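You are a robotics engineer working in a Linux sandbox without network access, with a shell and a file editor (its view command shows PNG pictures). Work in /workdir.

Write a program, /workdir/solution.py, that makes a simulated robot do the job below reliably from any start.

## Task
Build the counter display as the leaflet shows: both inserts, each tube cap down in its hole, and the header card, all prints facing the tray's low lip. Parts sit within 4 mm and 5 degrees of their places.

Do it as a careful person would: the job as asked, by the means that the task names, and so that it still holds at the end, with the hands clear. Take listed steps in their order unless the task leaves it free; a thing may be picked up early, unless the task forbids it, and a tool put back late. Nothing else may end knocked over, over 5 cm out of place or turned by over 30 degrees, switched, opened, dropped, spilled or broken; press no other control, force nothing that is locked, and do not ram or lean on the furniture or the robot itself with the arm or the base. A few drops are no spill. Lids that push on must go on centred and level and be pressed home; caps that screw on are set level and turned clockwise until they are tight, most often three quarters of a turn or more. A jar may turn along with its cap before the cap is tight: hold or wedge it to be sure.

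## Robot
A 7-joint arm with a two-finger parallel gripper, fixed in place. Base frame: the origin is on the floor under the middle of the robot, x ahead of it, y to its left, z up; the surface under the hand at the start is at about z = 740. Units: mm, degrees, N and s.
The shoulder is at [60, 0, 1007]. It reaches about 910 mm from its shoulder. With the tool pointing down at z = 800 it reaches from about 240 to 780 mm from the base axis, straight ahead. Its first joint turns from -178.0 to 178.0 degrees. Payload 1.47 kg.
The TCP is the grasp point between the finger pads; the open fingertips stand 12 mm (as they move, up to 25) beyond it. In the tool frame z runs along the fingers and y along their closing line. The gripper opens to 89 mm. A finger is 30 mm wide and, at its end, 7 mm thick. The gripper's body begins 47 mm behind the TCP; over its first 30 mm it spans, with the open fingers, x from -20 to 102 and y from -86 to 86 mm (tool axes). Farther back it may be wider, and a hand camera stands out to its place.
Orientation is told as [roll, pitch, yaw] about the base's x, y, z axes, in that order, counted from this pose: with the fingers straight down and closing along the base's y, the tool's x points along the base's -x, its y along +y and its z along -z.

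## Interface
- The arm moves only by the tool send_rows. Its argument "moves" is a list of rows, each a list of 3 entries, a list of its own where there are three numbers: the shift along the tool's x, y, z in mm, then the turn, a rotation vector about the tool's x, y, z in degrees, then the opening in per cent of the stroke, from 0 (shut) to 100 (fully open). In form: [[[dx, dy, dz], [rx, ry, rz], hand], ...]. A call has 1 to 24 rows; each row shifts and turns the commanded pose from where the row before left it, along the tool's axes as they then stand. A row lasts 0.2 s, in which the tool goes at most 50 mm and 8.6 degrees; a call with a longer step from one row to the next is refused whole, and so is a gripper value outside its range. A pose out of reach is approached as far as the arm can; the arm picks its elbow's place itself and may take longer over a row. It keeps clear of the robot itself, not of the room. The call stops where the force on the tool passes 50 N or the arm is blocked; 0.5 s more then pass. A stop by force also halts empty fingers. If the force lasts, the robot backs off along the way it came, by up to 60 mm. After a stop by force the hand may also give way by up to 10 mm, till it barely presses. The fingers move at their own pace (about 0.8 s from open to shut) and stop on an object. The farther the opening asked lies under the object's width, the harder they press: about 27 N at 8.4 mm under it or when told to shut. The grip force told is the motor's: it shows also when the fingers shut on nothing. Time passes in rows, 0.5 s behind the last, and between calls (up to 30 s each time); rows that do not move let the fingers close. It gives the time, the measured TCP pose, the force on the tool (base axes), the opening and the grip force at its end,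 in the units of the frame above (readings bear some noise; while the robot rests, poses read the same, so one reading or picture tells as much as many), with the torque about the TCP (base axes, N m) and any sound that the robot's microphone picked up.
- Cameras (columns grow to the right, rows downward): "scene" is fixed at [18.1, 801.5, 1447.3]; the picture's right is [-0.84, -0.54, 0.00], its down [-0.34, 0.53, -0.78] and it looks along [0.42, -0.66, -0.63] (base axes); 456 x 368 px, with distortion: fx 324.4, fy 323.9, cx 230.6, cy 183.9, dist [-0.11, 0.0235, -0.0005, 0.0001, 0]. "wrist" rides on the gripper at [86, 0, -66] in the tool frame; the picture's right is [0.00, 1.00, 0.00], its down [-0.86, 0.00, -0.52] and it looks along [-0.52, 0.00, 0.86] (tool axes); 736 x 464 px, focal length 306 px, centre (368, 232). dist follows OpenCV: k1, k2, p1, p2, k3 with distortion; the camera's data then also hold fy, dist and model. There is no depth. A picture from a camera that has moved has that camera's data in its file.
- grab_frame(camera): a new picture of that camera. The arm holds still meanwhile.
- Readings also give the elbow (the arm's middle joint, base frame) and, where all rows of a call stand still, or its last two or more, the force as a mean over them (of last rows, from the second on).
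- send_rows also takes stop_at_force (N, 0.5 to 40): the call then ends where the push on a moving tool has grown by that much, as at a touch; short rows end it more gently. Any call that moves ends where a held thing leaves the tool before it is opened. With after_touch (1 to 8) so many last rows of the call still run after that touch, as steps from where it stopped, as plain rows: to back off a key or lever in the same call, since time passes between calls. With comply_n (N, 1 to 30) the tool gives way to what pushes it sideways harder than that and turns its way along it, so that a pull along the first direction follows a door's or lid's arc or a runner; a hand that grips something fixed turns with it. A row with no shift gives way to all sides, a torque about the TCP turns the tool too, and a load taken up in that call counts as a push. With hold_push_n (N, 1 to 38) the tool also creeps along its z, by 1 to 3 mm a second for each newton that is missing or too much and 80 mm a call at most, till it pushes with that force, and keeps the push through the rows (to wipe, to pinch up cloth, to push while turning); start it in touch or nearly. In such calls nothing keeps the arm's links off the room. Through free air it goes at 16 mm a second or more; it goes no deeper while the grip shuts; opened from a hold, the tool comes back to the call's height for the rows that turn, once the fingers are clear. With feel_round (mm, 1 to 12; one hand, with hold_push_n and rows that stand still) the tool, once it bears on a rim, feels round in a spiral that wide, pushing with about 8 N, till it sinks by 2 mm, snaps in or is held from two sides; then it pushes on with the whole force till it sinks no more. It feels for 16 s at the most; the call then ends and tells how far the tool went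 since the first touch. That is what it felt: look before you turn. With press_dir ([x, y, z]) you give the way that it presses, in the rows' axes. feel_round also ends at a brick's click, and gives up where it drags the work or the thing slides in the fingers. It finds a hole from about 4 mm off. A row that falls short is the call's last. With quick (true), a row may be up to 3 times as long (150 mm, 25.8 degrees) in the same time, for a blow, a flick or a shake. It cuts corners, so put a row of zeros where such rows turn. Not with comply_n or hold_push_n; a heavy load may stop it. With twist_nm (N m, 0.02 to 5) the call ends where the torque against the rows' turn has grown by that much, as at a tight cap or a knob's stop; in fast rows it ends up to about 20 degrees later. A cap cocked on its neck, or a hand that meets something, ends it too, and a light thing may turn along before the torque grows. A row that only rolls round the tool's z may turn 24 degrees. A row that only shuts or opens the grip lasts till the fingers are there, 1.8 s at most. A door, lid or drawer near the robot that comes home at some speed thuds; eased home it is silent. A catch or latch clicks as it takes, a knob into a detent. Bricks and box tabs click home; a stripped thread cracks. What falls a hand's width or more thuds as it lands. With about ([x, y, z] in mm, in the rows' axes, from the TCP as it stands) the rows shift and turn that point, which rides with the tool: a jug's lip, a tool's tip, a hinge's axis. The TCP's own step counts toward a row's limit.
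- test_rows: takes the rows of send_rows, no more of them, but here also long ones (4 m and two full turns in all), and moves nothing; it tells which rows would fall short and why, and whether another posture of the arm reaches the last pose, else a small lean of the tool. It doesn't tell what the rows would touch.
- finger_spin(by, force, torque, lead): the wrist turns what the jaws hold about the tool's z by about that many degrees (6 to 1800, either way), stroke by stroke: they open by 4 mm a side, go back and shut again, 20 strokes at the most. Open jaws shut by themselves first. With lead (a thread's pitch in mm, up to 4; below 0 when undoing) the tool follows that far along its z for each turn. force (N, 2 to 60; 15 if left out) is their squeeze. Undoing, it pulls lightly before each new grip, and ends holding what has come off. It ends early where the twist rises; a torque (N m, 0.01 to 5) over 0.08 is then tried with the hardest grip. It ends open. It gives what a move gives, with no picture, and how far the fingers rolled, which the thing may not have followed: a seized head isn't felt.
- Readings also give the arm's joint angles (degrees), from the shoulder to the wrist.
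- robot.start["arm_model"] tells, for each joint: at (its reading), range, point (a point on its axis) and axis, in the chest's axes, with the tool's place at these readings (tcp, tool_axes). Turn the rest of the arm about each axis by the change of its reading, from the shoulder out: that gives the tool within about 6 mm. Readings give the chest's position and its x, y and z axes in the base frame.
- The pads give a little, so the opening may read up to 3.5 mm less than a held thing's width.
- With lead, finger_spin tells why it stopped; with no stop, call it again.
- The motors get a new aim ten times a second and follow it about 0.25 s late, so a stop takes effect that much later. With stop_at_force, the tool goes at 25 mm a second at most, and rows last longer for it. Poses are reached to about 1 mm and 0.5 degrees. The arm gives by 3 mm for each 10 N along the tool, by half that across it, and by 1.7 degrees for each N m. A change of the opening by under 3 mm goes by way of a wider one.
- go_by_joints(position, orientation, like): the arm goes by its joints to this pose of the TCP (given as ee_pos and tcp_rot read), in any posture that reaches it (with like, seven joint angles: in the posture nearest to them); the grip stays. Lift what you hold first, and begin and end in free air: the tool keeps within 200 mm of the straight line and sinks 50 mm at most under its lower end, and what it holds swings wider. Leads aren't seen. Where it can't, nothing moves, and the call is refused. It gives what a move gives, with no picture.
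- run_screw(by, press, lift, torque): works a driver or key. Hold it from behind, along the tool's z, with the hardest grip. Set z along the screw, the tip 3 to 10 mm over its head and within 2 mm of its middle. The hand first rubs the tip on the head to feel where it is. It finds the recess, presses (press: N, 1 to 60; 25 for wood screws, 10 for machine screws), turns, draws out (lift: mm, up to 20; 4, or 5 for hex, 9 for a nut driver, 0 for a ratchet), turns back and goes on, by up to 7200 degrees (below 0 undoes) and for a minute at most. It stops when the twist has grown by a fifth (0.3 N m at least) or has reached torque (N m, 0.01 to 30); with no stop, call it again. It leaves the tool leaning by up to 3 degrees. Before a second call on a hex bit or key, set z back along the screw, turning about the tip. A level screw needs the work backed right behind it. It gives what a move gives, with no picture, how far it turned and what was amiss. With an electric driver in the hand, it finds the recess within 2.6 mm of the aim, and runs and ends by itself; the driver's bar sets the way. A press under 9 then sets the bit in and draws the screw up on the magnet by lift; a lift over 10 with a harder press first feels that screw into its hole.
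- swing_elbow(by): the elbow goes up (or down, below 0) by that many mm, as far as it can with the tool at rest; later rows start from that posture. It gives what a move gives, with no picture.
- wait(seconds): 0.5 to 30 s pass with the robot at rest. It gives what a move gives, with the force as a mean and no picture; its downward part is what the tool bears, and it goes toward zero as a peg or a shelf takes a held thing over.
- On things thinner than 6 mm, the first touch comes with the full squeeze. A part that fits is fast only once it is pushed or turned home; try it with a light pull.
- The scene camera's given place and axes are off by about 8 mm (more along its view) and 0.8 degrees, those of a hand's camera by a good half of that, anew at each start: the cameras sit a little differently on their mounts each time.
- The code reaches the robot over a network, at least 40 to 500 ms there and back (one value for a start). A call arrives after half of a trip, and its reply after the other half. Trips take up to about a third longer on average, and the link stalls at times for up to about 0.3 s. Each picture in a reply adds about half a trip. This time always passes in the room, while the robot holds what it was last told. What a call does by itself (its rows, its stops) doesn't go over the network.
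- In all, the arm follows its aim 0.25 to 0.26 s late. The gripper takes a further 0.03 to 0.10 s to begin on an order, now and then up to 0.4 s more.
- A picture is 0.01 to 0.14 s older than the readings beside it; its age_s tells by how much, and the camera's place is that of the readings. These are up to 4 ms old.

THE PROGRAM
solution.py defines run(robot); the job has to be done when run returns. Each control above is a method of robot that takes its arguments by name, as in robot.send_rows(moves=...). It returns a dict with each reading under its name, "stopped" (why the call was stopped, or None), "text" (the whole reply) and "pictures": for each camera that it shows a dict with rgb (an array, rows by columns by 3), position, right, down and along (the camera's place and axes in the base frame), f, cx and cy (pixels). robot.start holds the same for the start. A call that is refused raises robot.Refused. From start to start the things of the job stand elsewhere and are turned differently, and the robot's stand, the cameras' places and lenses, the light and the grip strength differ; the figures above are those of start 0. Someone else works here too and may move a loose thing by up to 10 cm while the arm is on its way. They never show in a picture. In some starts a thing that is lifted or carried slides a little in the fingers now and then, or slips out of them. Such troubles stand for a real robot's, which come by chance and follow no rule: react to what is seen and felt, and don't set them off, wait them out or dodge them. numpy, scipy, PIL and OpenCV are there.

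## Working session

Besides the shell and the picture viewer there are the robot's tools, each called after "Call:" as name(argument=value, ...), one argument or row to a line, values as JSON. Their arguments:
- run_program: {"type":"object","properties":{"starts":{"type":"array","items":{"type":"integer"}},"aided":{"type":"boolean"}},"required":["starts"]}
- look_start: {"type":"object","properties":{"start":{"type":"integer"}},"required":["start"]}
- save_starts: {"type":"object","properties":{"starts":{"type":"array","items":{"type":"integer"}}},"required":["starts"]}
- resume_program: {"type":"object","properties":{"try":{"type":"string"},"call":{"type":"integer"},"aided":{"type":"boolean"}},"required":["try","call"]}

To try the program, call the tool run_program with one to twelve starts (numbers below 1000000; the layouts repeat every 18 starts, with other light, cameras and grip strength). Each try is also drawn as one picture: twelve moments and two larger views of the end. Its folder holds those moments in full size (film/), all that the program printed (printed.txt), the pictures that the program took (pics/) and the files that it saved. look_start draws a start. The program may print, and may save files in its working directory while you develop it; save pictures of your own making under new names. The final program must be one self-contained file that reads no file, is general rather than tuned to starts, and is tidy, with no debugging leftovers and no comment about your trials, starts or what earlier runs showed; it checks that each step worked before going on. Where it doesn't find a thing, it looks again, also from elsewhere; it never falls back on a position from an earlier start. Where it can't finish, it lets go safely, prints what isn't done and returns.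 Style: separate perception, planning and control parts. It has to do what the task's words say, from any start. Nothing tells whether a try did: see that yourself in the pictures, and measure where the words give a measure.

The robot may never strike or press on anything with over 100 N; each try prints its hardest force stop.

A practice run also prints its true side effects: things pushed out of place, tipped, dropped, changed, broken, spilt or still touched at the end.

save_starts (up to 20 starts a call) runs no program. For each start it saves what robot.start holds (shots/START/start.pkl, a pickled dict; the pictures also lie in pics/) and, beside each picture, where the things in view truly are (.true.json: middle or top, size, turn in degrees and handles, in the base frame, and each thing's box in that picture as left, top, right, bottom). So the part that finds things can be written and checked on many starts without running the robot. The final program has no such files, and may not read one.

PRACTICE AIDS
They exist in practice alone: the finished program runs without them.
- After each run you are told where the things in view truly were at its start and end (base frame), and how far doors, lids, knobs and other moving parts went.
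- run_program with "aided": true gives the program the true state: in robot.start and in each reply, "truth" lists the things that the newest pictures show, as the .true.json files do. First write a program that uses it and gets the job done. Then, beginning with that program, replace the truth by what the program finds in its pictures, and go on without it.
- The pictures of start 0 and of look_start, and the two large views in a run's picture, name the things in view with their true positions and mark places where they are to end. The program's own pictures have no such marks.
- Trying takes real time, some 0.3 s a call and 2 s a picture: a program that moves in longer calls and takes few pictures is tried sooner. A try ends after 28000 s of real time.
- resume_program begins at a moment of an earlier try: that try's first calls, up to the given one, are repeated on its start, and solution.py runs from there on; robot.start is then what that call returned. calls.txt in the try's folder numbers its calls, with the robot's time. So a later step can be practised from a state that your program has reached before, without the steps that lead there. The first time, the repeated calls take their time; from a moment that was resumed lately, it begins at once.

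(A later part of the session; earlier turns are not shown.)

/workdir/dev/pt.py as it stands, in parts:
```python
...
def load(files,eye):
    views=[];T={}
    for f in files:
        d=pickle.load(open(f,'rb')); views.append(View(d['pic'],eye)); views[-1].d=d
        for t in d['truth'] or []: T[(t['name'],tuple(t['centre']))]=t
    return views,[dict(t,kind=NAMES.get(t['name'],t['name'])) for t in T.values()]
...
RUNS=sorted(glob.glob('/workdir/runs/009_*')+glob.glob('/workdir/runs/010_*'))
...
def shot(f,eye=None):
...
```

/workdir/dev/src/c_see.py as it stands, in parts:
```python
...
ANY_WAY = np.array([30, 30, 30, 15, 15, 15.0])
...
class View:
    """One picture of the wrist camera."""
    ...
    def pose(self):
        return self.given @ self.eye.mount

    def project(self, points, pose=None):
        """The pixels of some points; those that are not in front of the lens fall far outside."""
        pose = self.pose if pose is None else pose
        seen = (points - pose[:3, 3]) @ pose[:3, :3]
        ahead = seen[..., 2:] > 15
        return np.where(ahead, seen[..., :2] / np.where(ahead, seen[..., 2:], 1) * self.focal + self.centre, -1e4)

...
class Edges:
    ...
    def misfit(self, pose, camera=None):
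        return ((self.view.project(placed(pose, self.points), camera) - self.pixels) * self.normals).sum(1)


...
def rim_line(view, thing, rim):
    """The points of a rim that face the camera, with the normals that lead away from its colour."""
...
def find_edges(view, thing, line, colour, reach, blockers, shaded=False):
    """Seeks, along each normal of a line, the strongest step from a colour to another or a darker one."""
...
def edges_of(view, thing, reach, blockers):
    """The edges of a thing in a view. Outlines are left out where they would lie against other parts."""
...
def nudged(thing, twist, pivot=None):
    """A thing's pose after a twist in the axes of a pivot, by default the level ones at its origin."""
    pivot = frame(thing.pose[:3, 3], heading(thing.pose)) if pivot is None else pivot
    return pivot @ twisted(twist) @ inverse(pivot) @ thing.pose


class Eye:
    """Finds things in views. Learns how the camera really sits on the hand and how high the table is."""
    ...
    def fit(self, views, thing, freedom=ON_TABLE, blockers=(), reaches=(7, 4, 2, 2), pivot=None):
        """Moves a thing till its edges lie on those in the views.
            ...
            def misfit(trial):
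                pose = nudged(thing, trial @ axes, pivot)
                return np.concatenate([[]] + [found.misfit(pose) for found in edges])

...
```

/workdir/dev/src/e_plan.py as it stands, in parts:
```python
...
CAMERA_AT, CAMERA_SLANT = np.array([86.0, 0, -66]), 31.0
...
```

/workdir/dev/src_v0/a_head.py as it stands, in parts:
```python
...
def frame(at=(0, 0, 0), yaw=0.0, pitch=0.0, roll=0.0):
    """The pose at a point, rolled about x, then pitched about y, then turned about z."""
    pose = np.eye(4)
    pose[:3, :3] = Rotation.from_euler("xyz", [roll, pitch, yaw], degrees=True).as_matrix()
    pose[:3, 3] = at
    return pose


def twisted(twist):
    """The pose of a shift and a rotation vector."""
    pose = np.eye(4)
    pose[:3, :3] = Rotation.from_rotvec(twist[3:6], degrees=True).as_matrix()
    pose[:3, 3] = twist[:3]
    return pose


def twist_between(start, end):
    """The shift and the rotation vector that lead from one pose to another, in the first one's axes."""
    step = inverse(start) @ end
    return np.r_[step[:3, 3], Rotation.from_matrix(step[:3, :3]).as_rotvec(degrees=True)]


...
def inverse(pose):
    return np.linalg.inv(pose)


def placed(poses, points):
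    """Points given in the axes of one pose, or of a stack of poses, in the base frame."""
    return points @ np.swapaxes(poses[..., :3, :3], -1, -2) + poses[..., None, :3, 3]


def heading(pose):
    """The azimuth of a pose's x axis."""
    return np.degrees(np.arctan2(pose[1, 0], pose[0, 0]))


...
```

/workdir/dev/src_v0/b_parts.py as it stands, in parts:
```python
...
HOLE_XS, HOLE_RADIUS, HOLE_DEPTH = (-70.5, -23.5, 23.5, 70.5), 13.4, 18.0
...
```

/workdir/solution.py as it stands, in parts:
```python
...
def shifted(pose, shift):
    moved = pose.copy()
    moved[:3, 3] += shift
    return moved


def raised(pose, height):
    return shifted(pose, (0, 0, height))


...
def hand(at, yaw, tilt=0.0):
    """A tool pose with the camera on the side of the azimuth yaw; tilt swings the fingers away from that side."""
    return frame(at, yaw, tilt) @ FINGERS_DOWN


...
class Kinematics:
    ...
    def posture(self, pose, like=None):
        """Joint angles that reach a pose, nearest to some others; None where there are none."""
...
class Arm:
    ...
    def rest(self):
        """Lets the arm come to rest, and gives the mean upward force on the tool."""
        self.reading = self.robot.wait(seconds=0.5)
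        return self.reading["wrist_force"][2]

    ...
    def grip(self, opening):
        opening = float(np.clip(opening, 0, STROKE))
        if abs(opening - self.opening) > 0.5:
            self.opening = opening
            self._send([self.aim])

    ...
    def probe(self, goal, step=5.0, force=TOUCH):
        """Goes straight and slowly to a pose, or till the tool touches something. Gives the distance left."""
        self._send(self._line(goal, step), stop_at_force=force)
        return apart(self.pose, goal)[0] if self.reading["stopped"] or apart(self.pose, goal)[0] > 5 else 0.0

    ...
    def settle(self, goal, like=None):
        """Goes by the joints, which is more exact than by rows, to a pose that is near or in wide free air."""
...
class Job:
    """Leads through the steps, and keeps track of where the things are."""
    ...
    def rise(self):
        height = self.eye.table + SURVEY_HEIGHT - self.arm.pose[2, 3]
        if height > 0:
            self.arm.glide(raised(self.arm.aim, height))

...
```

View /workdir/view/a.png

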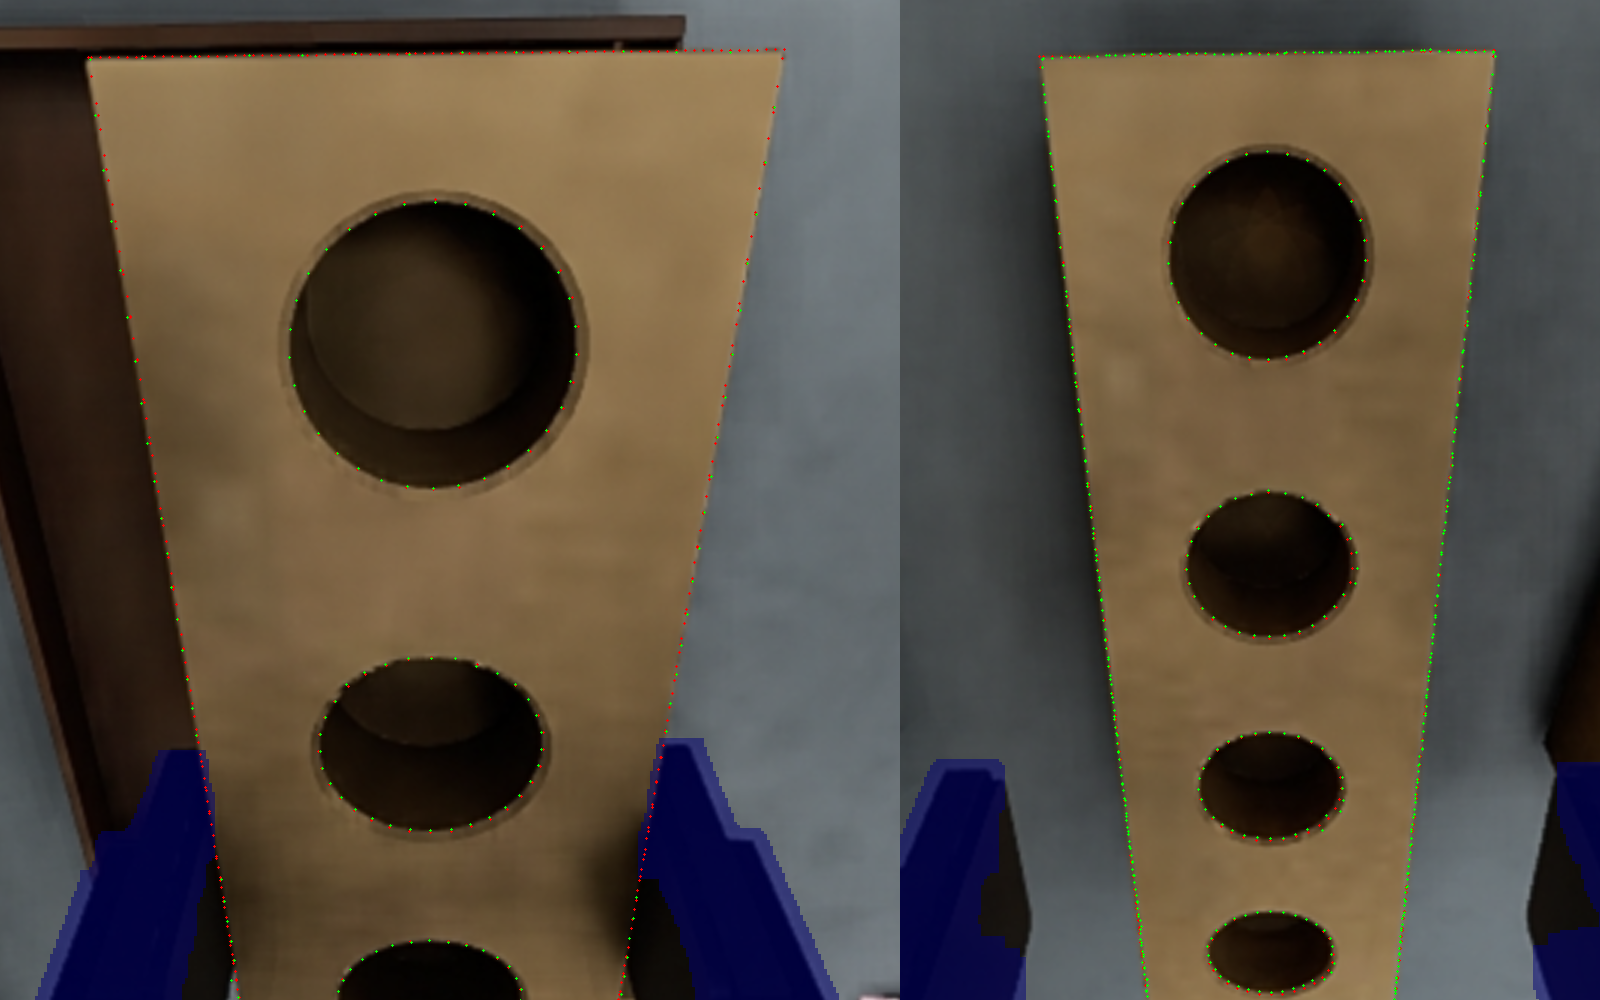

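```bash
cd /workdir; cat > dev/t.py <<'EOF'
exec(open('/workdir/dev/pt.py').read())
from scipy.optimize import least_squares
run='runs/012_start0/'
eye=Eye(); last=shot(run+'p014.pkl'); eye.mount,eye.grey=last.eye.mount,last.eye.grey; eye.table=740.
V=[shot(run+'p%03d.pkl'%k,eye) for k in range(15)]
W=V[11].things
for t in W: t.pose[2,3]-=0.4
tall,low=V[11].get('tall insert'),V[11].get('low insert')
obs=[]
def rims(v,th,bl):
    t2,sh=eye.fit([v],th,ANY_WAY*0.05,bl,(4,2,2))
    return [(i,find_edges(v,t2,rim_line(v,t2,r),r.colour,2,bl,shaded=True)) for i,r in enumerate(th.shape.rims)]
for k,v in enumerate(V):
    for j,th in enumerate((tall,low)):
        if k<=11 or (k==14 and j==1):
            obs+=[(k,j,i,e) for i,e in rims(v,th,[o for o in W if o is not th and (k<12 or o is not tall)]) if len(e.points)>4]
held=V[12].held
obs+=[(12,2,i,e) for i,e in rims(V[12],held,[])]
def res(x,obs,shape=True):
    L,Wd,pitch,rad,H1,H2=x[:6]*shape; m=twisted(x[6:12]); out=[]
    P=[nudged(tall,np.r_[x[12:14],0,0,0,x[14]]),nudged(low,np.r_[x[15:17],0,0,0,x[17]]),held.pose@twisted(x[18:24])]
    for k,j,i,e in obs:
        p=e.points.copy()
        if i<4:
            c=np.array([HOLE_XS[i],0]); p[:,:2]=c*(1+pitch/47)+(p[:,:2]-c)*(1+rad/13.4)
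        else: p[:,0]*=1+L/189; p[:,1]*=1+Wd/55
        p[:,2]+=(H1,H2,0)[j]
        out.append(((e.view.project(placed(P[j],p),e.view.given@m)-e.pixels)*e.normals).sum(1))
    return np.concatenate(out+[x*1e-3])
x0=np.zeros(24); x0[6:12]=twist_between(np.eye(4),eye.mount)
for name,sel,shape in (('all+shape',obs,True),('all',obs,False),('far',[o for o in obs if o[0]<11],False),('survey+hover',[o for o in obs if o[0]<7 or o[0]==11],False),('holes',[o for o in obs if o[2]<4],True),('outline',[o for o in obs if o[2]==4],True)):
    r=least_squares(res,x0,args=(sel,shape),loss='cauchy',f_scale=0.5)
    print(name,len(r.fun),'rms %.2f'%np.median(abs(r.fun)),'shape',r.x[:6],'mount',r.x[6:12],'held',r.x[18:])
r=least_squares(res,x0,args=(obs,True),loss='cauchy',f_scale=0.5)
for k in range(15):
    for j in range(3):
        s=[o for o in obs if o[:2]==(k,j)]
        if s:
            e=[res(r.x,[o])[:-24] for o in s]; N=np.vstack([o[3].normals for o in s]); a=np.concatenate(e)
            sol=np.linalg.lstsq(np.c_[N,np.concatenate([np.full(len(x),o[2]<4) for x,o in zip(e,s)]),np.concatenate([np.full(len(x),o[2]==4) for x,o in zip(e,s)])],np.clip(a,-1,1),rcond=None)[0]
            print(k,j,len(a),sol,end=' | ')
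    print()
EOF
python3 dev/t.py
```

```text
all+shape 3740 rms 0.20 shape [-0.09  0.03 -0.01 -0.15 -0.79 -0.96] mount [ -2.45  -2.97 -11.09  -0.11  -0.29   0.48] held [ 0.12 -0.66 -1.34  0.22  0.07 -0.01]
all 3740 rms 0.20 shape [0. 0. 0. 0. 0. 0.] mount [ -2.49  -2.42 -11.92  -0.05  -0.28   0.48] held [-0.07 -0.69 -0.37  0.21  0.26 -0.05]
far 2824 rms 0.15 shape [0. 0. 0. 0. 0. 0.] mount [ -2.06  -2.65 -11.61  -0.07  -0.31   0.51] held [0. 0. 0. 0. 0. 0.]
survey+hover 2481 rms 0.16 shape [0. 0. 0. 0. 0. 0.] mount [ -2.43  -2.81 -11.82  -0.11  -0.29   0.48] held [0. 0. 0. 0. 0. 0.]
holes 1956 rms 0.17 shape [ 0.    0.    0.01 -0.14 -1.34 -1.41] mount [ -2.42  -3.08 -10.86  -0.11  -0.29   0.48] held [-0.06 -0.52 -1.82  0.46  0.1   0.05]
outline 1808 rms 0.11 shape [-0.08 -0.14  0.   -0.   -0.54 -0.54] mount [ -2.48  -3.37 -11.07  -0.17  -0.28   0.47] held [ 0.21 -0.82 -0.91  0.02  0.21 -0.02]
0 0 157 [-0.32  0.01  0.14  0.04] | 0 1 248 [-0.32 -0.09  0.13 -0.02] | 
1 0 248 [ 0.05  0.08  0.19 -0.  ] | 1 1 248 [ 0.01 -0.05  0.14 -0.02] | 
2 0 248 [-0.05  0.03  0.05 -0.02] | 2 1 219 [-0.14 -0.04  0.09 -0.04] | 

4 1 144 [-0.16  0.15 -0.02  0.09] | 

6 0 248 [-0.01 -0.06  0.05  0.02] | 6 1 248 [-0.04 -0.02  0.08 -0.02] | 
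7 0 86 [ 0.43 -0.07 -0.    0.22] | 7 1 197 [ 0.42 -0.28  0.06  0.06] | 

9 0 26 [-0.07 -1.03  0.    0.3 ] | 9 1 178 [-0.01 -0.21  0.03  0.05] | 
10 0 57 [0.14 0.26 0.1  0.36] | 10 1 248 [ 0.5   0.27 -0.04  0.07] | 
11 0 248 [-0.17  0.03  0.01  0.07] | 11 1 201 [-0.32  0.01 -0.09 -0.03] | 
12 2 219 [-0.04 -0.11 -0.18 -0.27] | 

14 1 248 [ 0.06  0.13  0.07 -0.17] | 
```

```bash
cd /workdir; cat > dev/t.py <<'EOF'
exec(open('/workdir/dev/pt.py').read())
run='runs/012_start0/'
T0=None
for k in range(15):
    v=shot(run+'p%03d.pkl'%k); T=inverse(v.d['tool'])@v.given
    if T0 is None: T0=T; print(T, {k:x for k,x in v.d['pic'].items() if k not in('rgb','png')})
    print(k,twist_between(T0,T),v.d['pic'].get('age_s'))
EOF
python3 dev/t.py
```

```text
[[ -0.    -0.86  -0.52  85.95]
 [  1.    -0.     0.    -0.45]
 [ -0.    -0.52   0.86 -66.84]
 [  0.     0.     0.     1.  ]] {'position': array([ 306.8,  247.7, 1175.9]), 'right': array([ 0.71, -0.71,  0.  ]), 'down': array([-0.71, -0.71, -0.  ]), 'along': array([ 0., -0., -1.]), 'f': 305.7, 'cx': 368.0, 'cy': 232.0, 'age_s': 0.018}
0 [ 0.  0.  0. -0.  0.  0.] 0.018
1 [-0.31 -0.14 -0.06  0.06  0.05  0.04] 0.013
2 [ 0.36  0.28 -0.31  0.    0.02  0.05] 0.025
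3 [1.03 0.12 0.3  0.03 0.03 0.08] 0.013
4 [ 1.08  0.08  0.1  -0.01 -0.03  0.07] 0.041
5 [ 1.41 -0.72  0.35  0.03 -0.03  0.06] 0.013
6 [ 0.19  0.21  0.43 -0.03  0.05  0.09] 0.027
7 [ 0.21 -0.01  0.69  0.04 -0.05  0.02] 0.022
8 [-0.21 -1.04  0.22 -0.04 -0.04  0.05] 0.045
9 [ 1.31 -0.34  0.54  0.06 -0.02  0.1 ] 0.045
10 [ 0.88 -1.06  0.31  0.08 -0.1   0.02] 0.033
11 [ 1.06 -0.67  0.53  0.03 -0.03  0.1 ] 0.044
12 [ 1.41 -0.91  0.15  0.02 -0.08 -0.  ] 0.044
13 [ 1.45 -0.72  0.15  0.06 -0.05  0.01] 0.032
14 [-0.46 -0.6  -0.08 -0.01 -0.03  0.05] 0.026
```

```bash
cd /workdir; cat > dev/t.py <<'EOF'
exec(open('/workdir/dev/pt.py').read())
from scipy.optimize import least_squares
for run,n in (('runs/012_start0/',12),('runs/011_start0/',11)):
  eye=Eye(); last=shot(run+'p014.pkl'); eye.mount,eye.grey=last.eye.mount,last.eye.grey; eye.table=740.
  V=[shot(run+'p%03d.pkl'%k,eye) for k in range(n)]
  W=shot(run+'p011.pkl').things
  for t in W: t.pose[2,3]-=0.4
  TH=[t for t in W if 'insert' in t.kind or t.is_tube or t.kind=='tray']
  NOM=np.eye(4); NOM[:3,:3]=Rotation.from_matrix(np.mean([(inverse(v.d['tool'])@v.given)[:3,:3] for v in V],0)).as_matrix(); NOM[:3,3]=np.mean([(inverse(v.d['tool'])@v.given)[:3,3] for v in V],0); print(NOM[:3,3])
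  obs=[]
  for k,v in enumerate(V):
    for j,th in enumerate(TH):
        bl=[o for o in W if o is not th]; t2,sh=eye.fit([v],th,ANY_WAY*0.05,bl,(4,2,2))
        obs+=[(k,j,e) for e in edges_of(v,t2,2,bl) if len(e.points)>4]
  def res(x,a):
    m=twisted(x[:6]); P=[nudged(t,np.r_[p[:2],0,0,0,p[2]]) for t,p in zip(TH,x[6:].reshape(-1,3))]
    C=[]
    for v in V:
        c=v.d['tool']@NOM; t=twist_between(c,v.given); C.append(c@twisted(t*np.repeat(a,3))@m)
    return np.concatenate([e.misfit(P[j],C[k]) for k,j,e in obs]+[x*1e-3])
  x0=np.zeros(6+3*len(TH)); x0[:6]=twist_between(np.eye(4),eye.mount)
  for a in ((0,0),(0.5,0.5),(1,1),(0,1),(1,0)):
    r=least_squares(res,x0,args=(a,),loss='cauchy',f_scale=0.5)
    print(a,'cost %.1f'%r.cost,'med %.3f'%np.median(abs(r.fun)),r.x[:6])
EOF
python3 dev/t.py
```

```text
[ 86.05   0.13 -66.48]
(0, 0) cost 811.4 med 0.274 [ -2.55  -3.17 -11.57  -0.11  -0.31   0.42]
(0.5, 0.5) cost 792.5 med 0.260 [ -2.51  -3.05 -11.67  -0.12  -0.29   0.46]
(1, 1) cost 827.9 med 0.270 [ -2.52  -2.92 -11.83  -0.12  -0.27   0.49]
(0, 1) cost 816.3 med 0.277 [ -2.67  -3.37 -11.71  -0.14  -0.28   0.46]
(1, 0) cost 855.5 med 0.302 [ -2.43  -2.69 -11.69  -0.09  -0.29   0.45]
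[ 86.07  -0.04 -66.5 ]
(0, 0) cost 744.2 med 0.275 [ -2.53  -3.39 -11.63  -0.14  -0.28   0.46]
(0.5, 0.5) cost 718.6 med 0.247 [ -2.37  -3.29 -11.63  -0.15  -0.29   0.49]
(1, 1) cost 741.6 med 0.254 [ -2.19  -3.18 -11.64  -0.16  -0.31   0.52]
(0, 1) cost 755.6 med 0.268 [ -2.26  -3.2  -11.55  -0.11  -0.31   0.48]
(1, 0) cost 756.2 med 0.265 [ -2.46  -3.44 -11.77  -0.2   -0.28   0.5 ]
```

```bash
cd /workdir; cat dev/src/*.py > solution.py; cat >> solution.py <<'EOF'
import pickle
def run(robot):
    J=Job(robot); J.rise(); arm=J.arm
    t=[t for t in (robot.start['truth']['things'] if isinstance(robot.start['truth'],dict) else robot.start['truth']) if 'low' in t['name']][0]
    base=hand((t['centre'][0],t['centre'][1],840),88)
    arm.settle(raised(base,200),J.kinematics.posture(raised(base,200))); arm.grip(72); arm.settle(base)
    rng=np.random.default_rng(0); out=[]
    for k in range(36):
        goal=shifted(base,rng.uniform(-1,1,3)*(2,2,6))
        mode='joints' if k<16 else 'probe' if k<28 else 'grip'
        if mode=='joints': arm.settle(goal)
        elif mode=='probe': arm.probe(goal,step=3)
        else: arm.settle(goal); arm.grip(60+12*(k%2))
        a=arm.pose; arm.rest(); b=arm.pose
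        r=robot.grab_frame(camera='wrist'); arm.reading=r if 'ee_pos' in r else arm.reading
        out.append(dict(mode=mode,goal=goal,a=a,b=b,c=arm.pose,pic=r['pictures']['wrist'],truth=r['truth'],keys=list(r)))
    pickle.dump((out,t),open('exp.pkl','wb'))
EOF
```

```text
(no output)
```

Call:
run_program(
  starts=[0],
  aided=true,
)

```text
start 0: the program ran to its end; ended at 92 s after 120 calls; force stops 0; side effects: none; picture: runs/013_start0/film.png
truly, at the start (base frame, mm): display tray middle [526.0, 145.0, 759.0], turned 89.0 degrees; tall display insert middle [532.0, 418.0, 767.0], turned 97.0 degrees; low display insert middle [425.0, 373.0, 756.0], turned -92.0 degrees; header card middle [622.0, -160.0, 848.0], turned -130.0 degrees; body cream travel tube middle [368.0, 531.0, 748.0], turned -82.0 degrees; body cream travel tube middle [312.0, -141.0, 748.0], turned -85.0 degrees; foot balm travel tube middle [309.0, 340.0, 748.0], turned -90.0 degrees; foot balm travel tube middle [406.0, -322.0, 748.0], turned -64.0 degrees; foot balm travel tube middle [370.0, -8.0, 748.0], turned -85.0 degrees; hand cream travel tube middle [321.0, 442.0, 748.0], turned -92.0 degrees; hand cream travel tube middle [323.0, -220.0, 748.0], turned -78.0 degrees; hand cream travel tube middle [288.0, 200.0, 748.0], turned -103.0 degrees; slotted block middle [624.0, -162.0, 757.0], turned -130.0 degrees
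truly, at the end (base frame, mm): display tray middle [526.0, 145.0, 759.0], turned 89.0 degrees; tall display insert middle [532.0, 418.0, 767.0], turned 97.0 degrees; low display insert middle [425.0, 373.0, 756.0], turned -92.0 degrees; header card middle [622.0, -160.0, 848.0], turned -130.0 degrees; body cream travel tube middle [368.0, 531.0, 748.0], turned -82.0 degrees; body cream travel tube middle [312.0, -141.0, 748.0], turned -85.0 degrees; foot balm travel tube middle [309.0, 340.0, 748.0], turned -90.0 degrees; foot balm travel tube middle [406.0, -322.0, 748.0], turned -64.0 degrees; foot balm travel tube middle [370.0, -8.0, 748.0], turned -85.0 degrees; hand cream travel tube middle [321.0, 442.0, 748.0], turned -92.0 degrees; hand cream travel tube middle [323.0, -220.0, 748.0], turned -78.0 degrees; hand cream travel tube middle [288.0, 200.0, 748.0], turned -103.0 degrees; display leaflet middle [749.0, 293.0, 873.0], turned -81.0 degrees
```

```bash
cd /workdir; cat > dev/t.py <<'EOF'
exec(open('/workdir/dev/pt.py').read())
out,t=pickle.load(open('runs/013_start0/exp.pkl','rb')); print(out[0]['keys'])
eye=Eye(); last=shot('runs/012_start0/p014.pkl'); eye.mount,eye.grey=last.eye.mount,last.eye.grey
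low=last.get('low insert'); low.pose[2,3]=740
NOM=inverse(out[0]['goal'])@View(out[0]['pic'],eye).given
R={}
for o in out:
    v=View(o['pic'],eye); g=v.given.copy(); v.given=o['goal']@NOM
    th,sh=eye.fit([v],low,ANY_WAY); 
    true=-(placed(th.pose,np.array([[0,0,32.]]))[0]-placed(low.pose,np.array([[0,0,32.]]))[0])
    R.setdefault(o['mode'],[]).append(np.r_[true,[(o[k]-o['goal'])[:3,3] for k in 'abc'][0],(o['b']-o['goal'])[:3,3],(o['c']-o['goal'])[:3,3],(g-v.given)[:3,3],twist_between(low.pose,th.pose)[3:],twist_between(o['goal'],o['b'])[3:]])
m0=np.mean(R['joints'],0)
for k,r in R.items():
    r=np.array(r); r[:,:3]-=m0[:3]; r[:,12:18]-=m0[12:18]
    print(k); print(np.round(r[:9,:15],1))
    print('true sd',r[:,:3].std(0),'mean',r[:,:3].mean(0),'rot',r[:,15:18].std(0),r[:,18:].std(0)); 
    for n,i in (('a',3),('b',6),('c',9),('cam',12)): print('  ',n,'minus true',(r[:,i:i+3]-r[:,:3]).std(0),(r[:,i:i+3]-r[:,:3]).mean(0))
EOF
python3 dev/t.py
```

```text
['stopped', 'text', 'taken', 'truth', 'pictures']
joints
[[-0.2 -0.1  0.1  0.3  0.2  0.   0.3  0.3  0.1  0.3  0.3  0.1  0.2  0.4  0.1]
 [-0.2  0.2  0.4  0.   0.6  0.  -0.2  0.2  0.3 -0.2  0.2  0.3 -0.4  0.1  0.2]
 [ 0.   0.3 -0.1 -0.  -0.  -0.1 -0.   0.4 -0.  -0.   0.4 -0.  -0.   0.4 -0.2]
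 [ 0.2  0.3 -0.1  0.7  0.3 -0.   0.5  0.1 -0.2  0.5  0.1 -0.2  0.1  0.3 -0.1]
 [-0.2  0.2  0.3  0.1  0.3 -0.5 -0.2  0.1  0.4 -0.2  0.1  0.4 -0.4  0.2  0.4]
 [ 0.5  0.1  0.3  0.8  0.   0.4  0.7  0.   0.5  0.7  0.   0.5  0.5 -0.2  0.2]
 [-0.3  0.2 -0.1 -0.3  0.  -0.  -0.3  0.   0.1 -0.3  0.   0.1 -0.3  0.2  0. ]
 [-0.3 -0.1 -0.3 -0.3 -0.1  0.  -0.3 -0.1 -0.2 -0.3 -0.1 -0.2 -0.2  0.  -0.3]
 [ 0.  -0.2 -0.1  0.3 -0.1  0.5  0.  -0.2  0.   0.  -0.2  0.   0.1 -0.3 -0.1]]
true sd [0.27 0.2  0.24] mean [0. 0. 0.] rot [0.14 0.05 0.01] [0.02 0.02 0.  ]
   a minus true [0.17 0.2  0.32] [0.21 0.04 0.07]
   b minus true [0.13 0.13 0.11] [ 0.11 -0.03  0.06]
   c minus true [0.13 0.13 0.11] [ 0.11 -0.03  0.06]
   cam minus true [0.14 0.18 0.09] [0. 0. 0.]
probe
[[ 0.2 -0.5 -0.4  0.2 -0.5  0.1  0.2 -0.7 -0.2  0.2 -0.7 -0.2  0.3 -0.5 -0.5]
 [-0.4 -0.7 -0.1 -0.4 -0.6 -0.2 -0.3 -0.6  0.1 -0.3 -0.6  0.1 -0.4 -0.8 -0.1]
 [-0.2  0.9 -0.4 -0.3  0.8 -0.  -0.3  0.9 -0.2 -0.3  0.9 -0.2 -0.3  1.  -0.4]
 [-0.4  0.5 -0.2 -0.3  0.7 -0.3 -0.5  0.6 -0.2 -0.5  0.6 -0.2 -0.6  0.4 -0.2]
 [ 0.3  0.1  0.3  0.4  0.2  0.5  0.5  0.2  0.5  0.5  0.2  0.5  0.3  0.   0.3]
 [-0.1 -0.2 -0.   0.1 -0.3  0.5 -0.  -0.3  0.2 -0.  -0.3  0.2  0.1 -0.3 -0. ]
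 [-0.6  0.2  1.1 -0.6  0.3  0.9 -0.6  0.2  0.9 -0.6  0.2  0.9 -0.6  0.1  1.1]
 [-0.4  1.2  0.1 -0.3  1.3  0.4 -0.5  1.2  0.1 -0.5  1.2  0.1 -0.3  1.1  0. ]
 [-0.6  0.8  0.1 -0.7  0.7  0.  -0.7  0.6  0.1 -0.7  0.6  0.1 -0.7  0.7  0.3]]
true sd [0.29 0.62 0.39] mean [-0.31  0.41  0.05] rot [0.14 0.05 0.01] [0. 0. 0.]
   a minus true [0.19 0.15 0.26] [-0.01 -0.    0.09]
   b minus true [0.12 0.11 0.13] [ 0.   -0.02  0.08]
   c minus true [0.12 0.11 0.13] [ 0.   -0.02  0.08]
   cam minus true [0.1  0.08 0.08] [ 0.05 -0.06 -0.02]
grip
[[-0.   0.2 -0.3  0.  -0.1 -0.2  0.  -0.1 -0.2  0.  -0.1 -0.2  0.2  0.1 -0.4]
 [-0.5  0.1 -0.6 -0.2  0.  -0.5 -0.2  0.  -0.6 -0.2  0.  -0.6 -0.4  0.2 -0.6]
 [-0.3 -0.2 -0.2 -0.3 -0.2 -0.3 -0.3 -0.2 -0.3 -0.3 -0.2 -0.3 -0.1 -0.2 -0.3]
 [ 0.1  0.   0.4  0.1 -0.   0.4  0.1 -0.   0.3  0.1 -0.   0.3 -0.1 -0.1  0.6]
 [ 0.3 -0.  -0.   0.3 -0.1 -0.1  0.3 -0.1 -0.1  0.3 -0.1 -0.1  0.2 -0.1 -0.1]
 [ 0.4 -0.1 -0.4  0.3 -0.1 -0.2  0.3 -0.2 -0.2  0.3 -0.2 -0.2  0.4 -0.1 -0.4]
 [-0.6  0.   0.4 -0.5 -0.2  0.3 -0.5 -0.3  0.3 -0.5 -0.3  0.3 -0.5  0.   0.4]
 [ 0.1 -0.2 -0.5  0.2 -0.2 -0.4  0.2 -0.2 -0.4  0.2 -0.2 -0.4  0.  -0.2 -0.5]]
true sd [0.34 0.12 0.37] mean [-0.06 -0.02 -0.14] rot [0.07 0.04 0.01] [0. 0. 0.]
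   a minus true [0.12 0.12 0.11] [ 0.06 -0.09  0.02]
   b minus true [0.12 0.13 0.12] [ 0.06 -0.12 -0.01]
   c minus true [0.12 0.13 0.12] [ 0.06 -0.12 -0.01]
   cam minus true [0.12 0.07 0.07] [ 0.03 -0.04 -0.04]
```

```bash
cd /workdir; cat > dev/t.py <<'EOF'
exec(open('/workdir/dev/pt.py').read())
for run in ('runs/012_start0/',):
  for k in range(15):
    v=shot(run+'p%03d.pkl'%k); T=v.d['tool']
    c=placed(T,CAMERA_AT[None])[0]
    print(k,T[:3,3].round(),'yaw %4.0f'%heading(T),'base diff',v.given[:3,3]-c)
for run in RUNS[:4]:
  for f in sorted(glob.glob(run+'/s?.pkl')):
    d=pickle.load(open(f,'rb')); r=d['rot']; T=frame(d['ee'],r[2],r[1],r[0])@np.diag([-1.,1,-1,1])
    print(run[-7:],T[:3,3].round(),d['pic']['position']-placed(T,CAMERA_AT[None])[0])
EOF
python3 dev/t.py
```

```text
0 [ 280.  220. 1074.] yaw   45 base diff [-0.66 -0.02  0.7 ]
1 [ 429.  332. 1069.] yaw   42 base diff [-0.85  0.27  0.7 ]
2 [ 530.   83. 1069.] yaw   10 base diff [-0.91 -0.06  0.88]
3 [ 483. -171. 1070.] yaw  -22 base diff [-0.82 -0.29  0.3 ]
4 [ 341. -131. 1074.] yaw  -25 base diff [-0.78 -0.33  0.6 ]
5 [ 287.   -0. 1075.] yaw  -90 base diff [-0.96 -0.25  0.34]
6 [ 386.   58. 1074.] yaw   10 base diff [-0.72  0.14  0.27]
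7 [537. 148. 924.] yaw   17 base diff [-0.45  0.12  0.25]
8 [530. 128. 924.] yaw  107 base diff [-0.84  0.47  0.24]
9 [521. 161. 923.] yaw  -73 base diff [-0.84 -0.19  0.2 ]
10 [536. 158. 923.] yaw -128 base diff [-0.75 -0.28  0.15]
11 [531. 418. 848.] yaw  -83 base diff [-0.57 -0.32  0.05]
12 [501. 145. 859.] yaw  -91 base diff [-0.97 -0.63  0.25]
13 [502. 146. 859.] yaw  -91 base diff [-1.   -0.46  0.35]
14 [425. 372. 831.] yaw   88 base diff [-0.9   0.53  0.6 ]
start19 [ 341. -131. 1069.] [-0.61 -0.43  0.53]
start19 [ 365.   54. 1070.] [-0.58 -0.4   0.3 ]
start19 [ 279.  220. 1069.] [-0.14 -0.03  0.57]
start19 [ 426.  330. 1065.] [-0.54 -0.03  0.99]
start19 [ 526.   83. 1065.] [-0.8  -0.16  0.84]
start19 [ 479. -169. 1064.] [-0.38 -0.48  0.44]
start20 [ 341. -131. 1069.] [0.05 0.22 0.53]
start20 [ 366.   54. 1069.] [-0.12  0.31  0.3 ]
start20 [ 279.  219. 1069.] [0.03 0.74 0.6 ]
start20 [ 426.  330. 1065.] [-0.11  0.58  0.54]
start20 [ 525.   81. 1065.] [0.59 1.02 0.35]
start20 [ 480. -170. 1065.] [-0.06  0.57  0.24]
start21 [ 341. -131. 1069.] [-0.14  0.51  0.86]
start21 [ 366.   54. 1070.] [-0.14  1.12 -0.47]
start21 [ 279.  220. 1070.] [0.12 0.2  0.57]
start21 [ 427.  330. 1065.] [-0.67  0.71  0.59]
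start21 [ 526.   82. 1065.] [-0.54  0.53  0.69]
start21 [ 480. -169. 1065.] [-0.39  1.09  0.85]
start22 [ 341. -131. 1068.] [0.13 0.74 0.63]
start22 [ 366.   54. 1069.] [0.4  0.89 0.53]
start22 [ 279.  219. 1069.] [0.67 0.51 0.6 ]
start22 [ 426.  330. 1065.] [0.22 0.69 0.24]
start22 [ 526.   82. 1065.] [ 0.16 -0.17  0.45]
start22 [ 480. -169. 1065.] [0.26 0.65 0.59]
```

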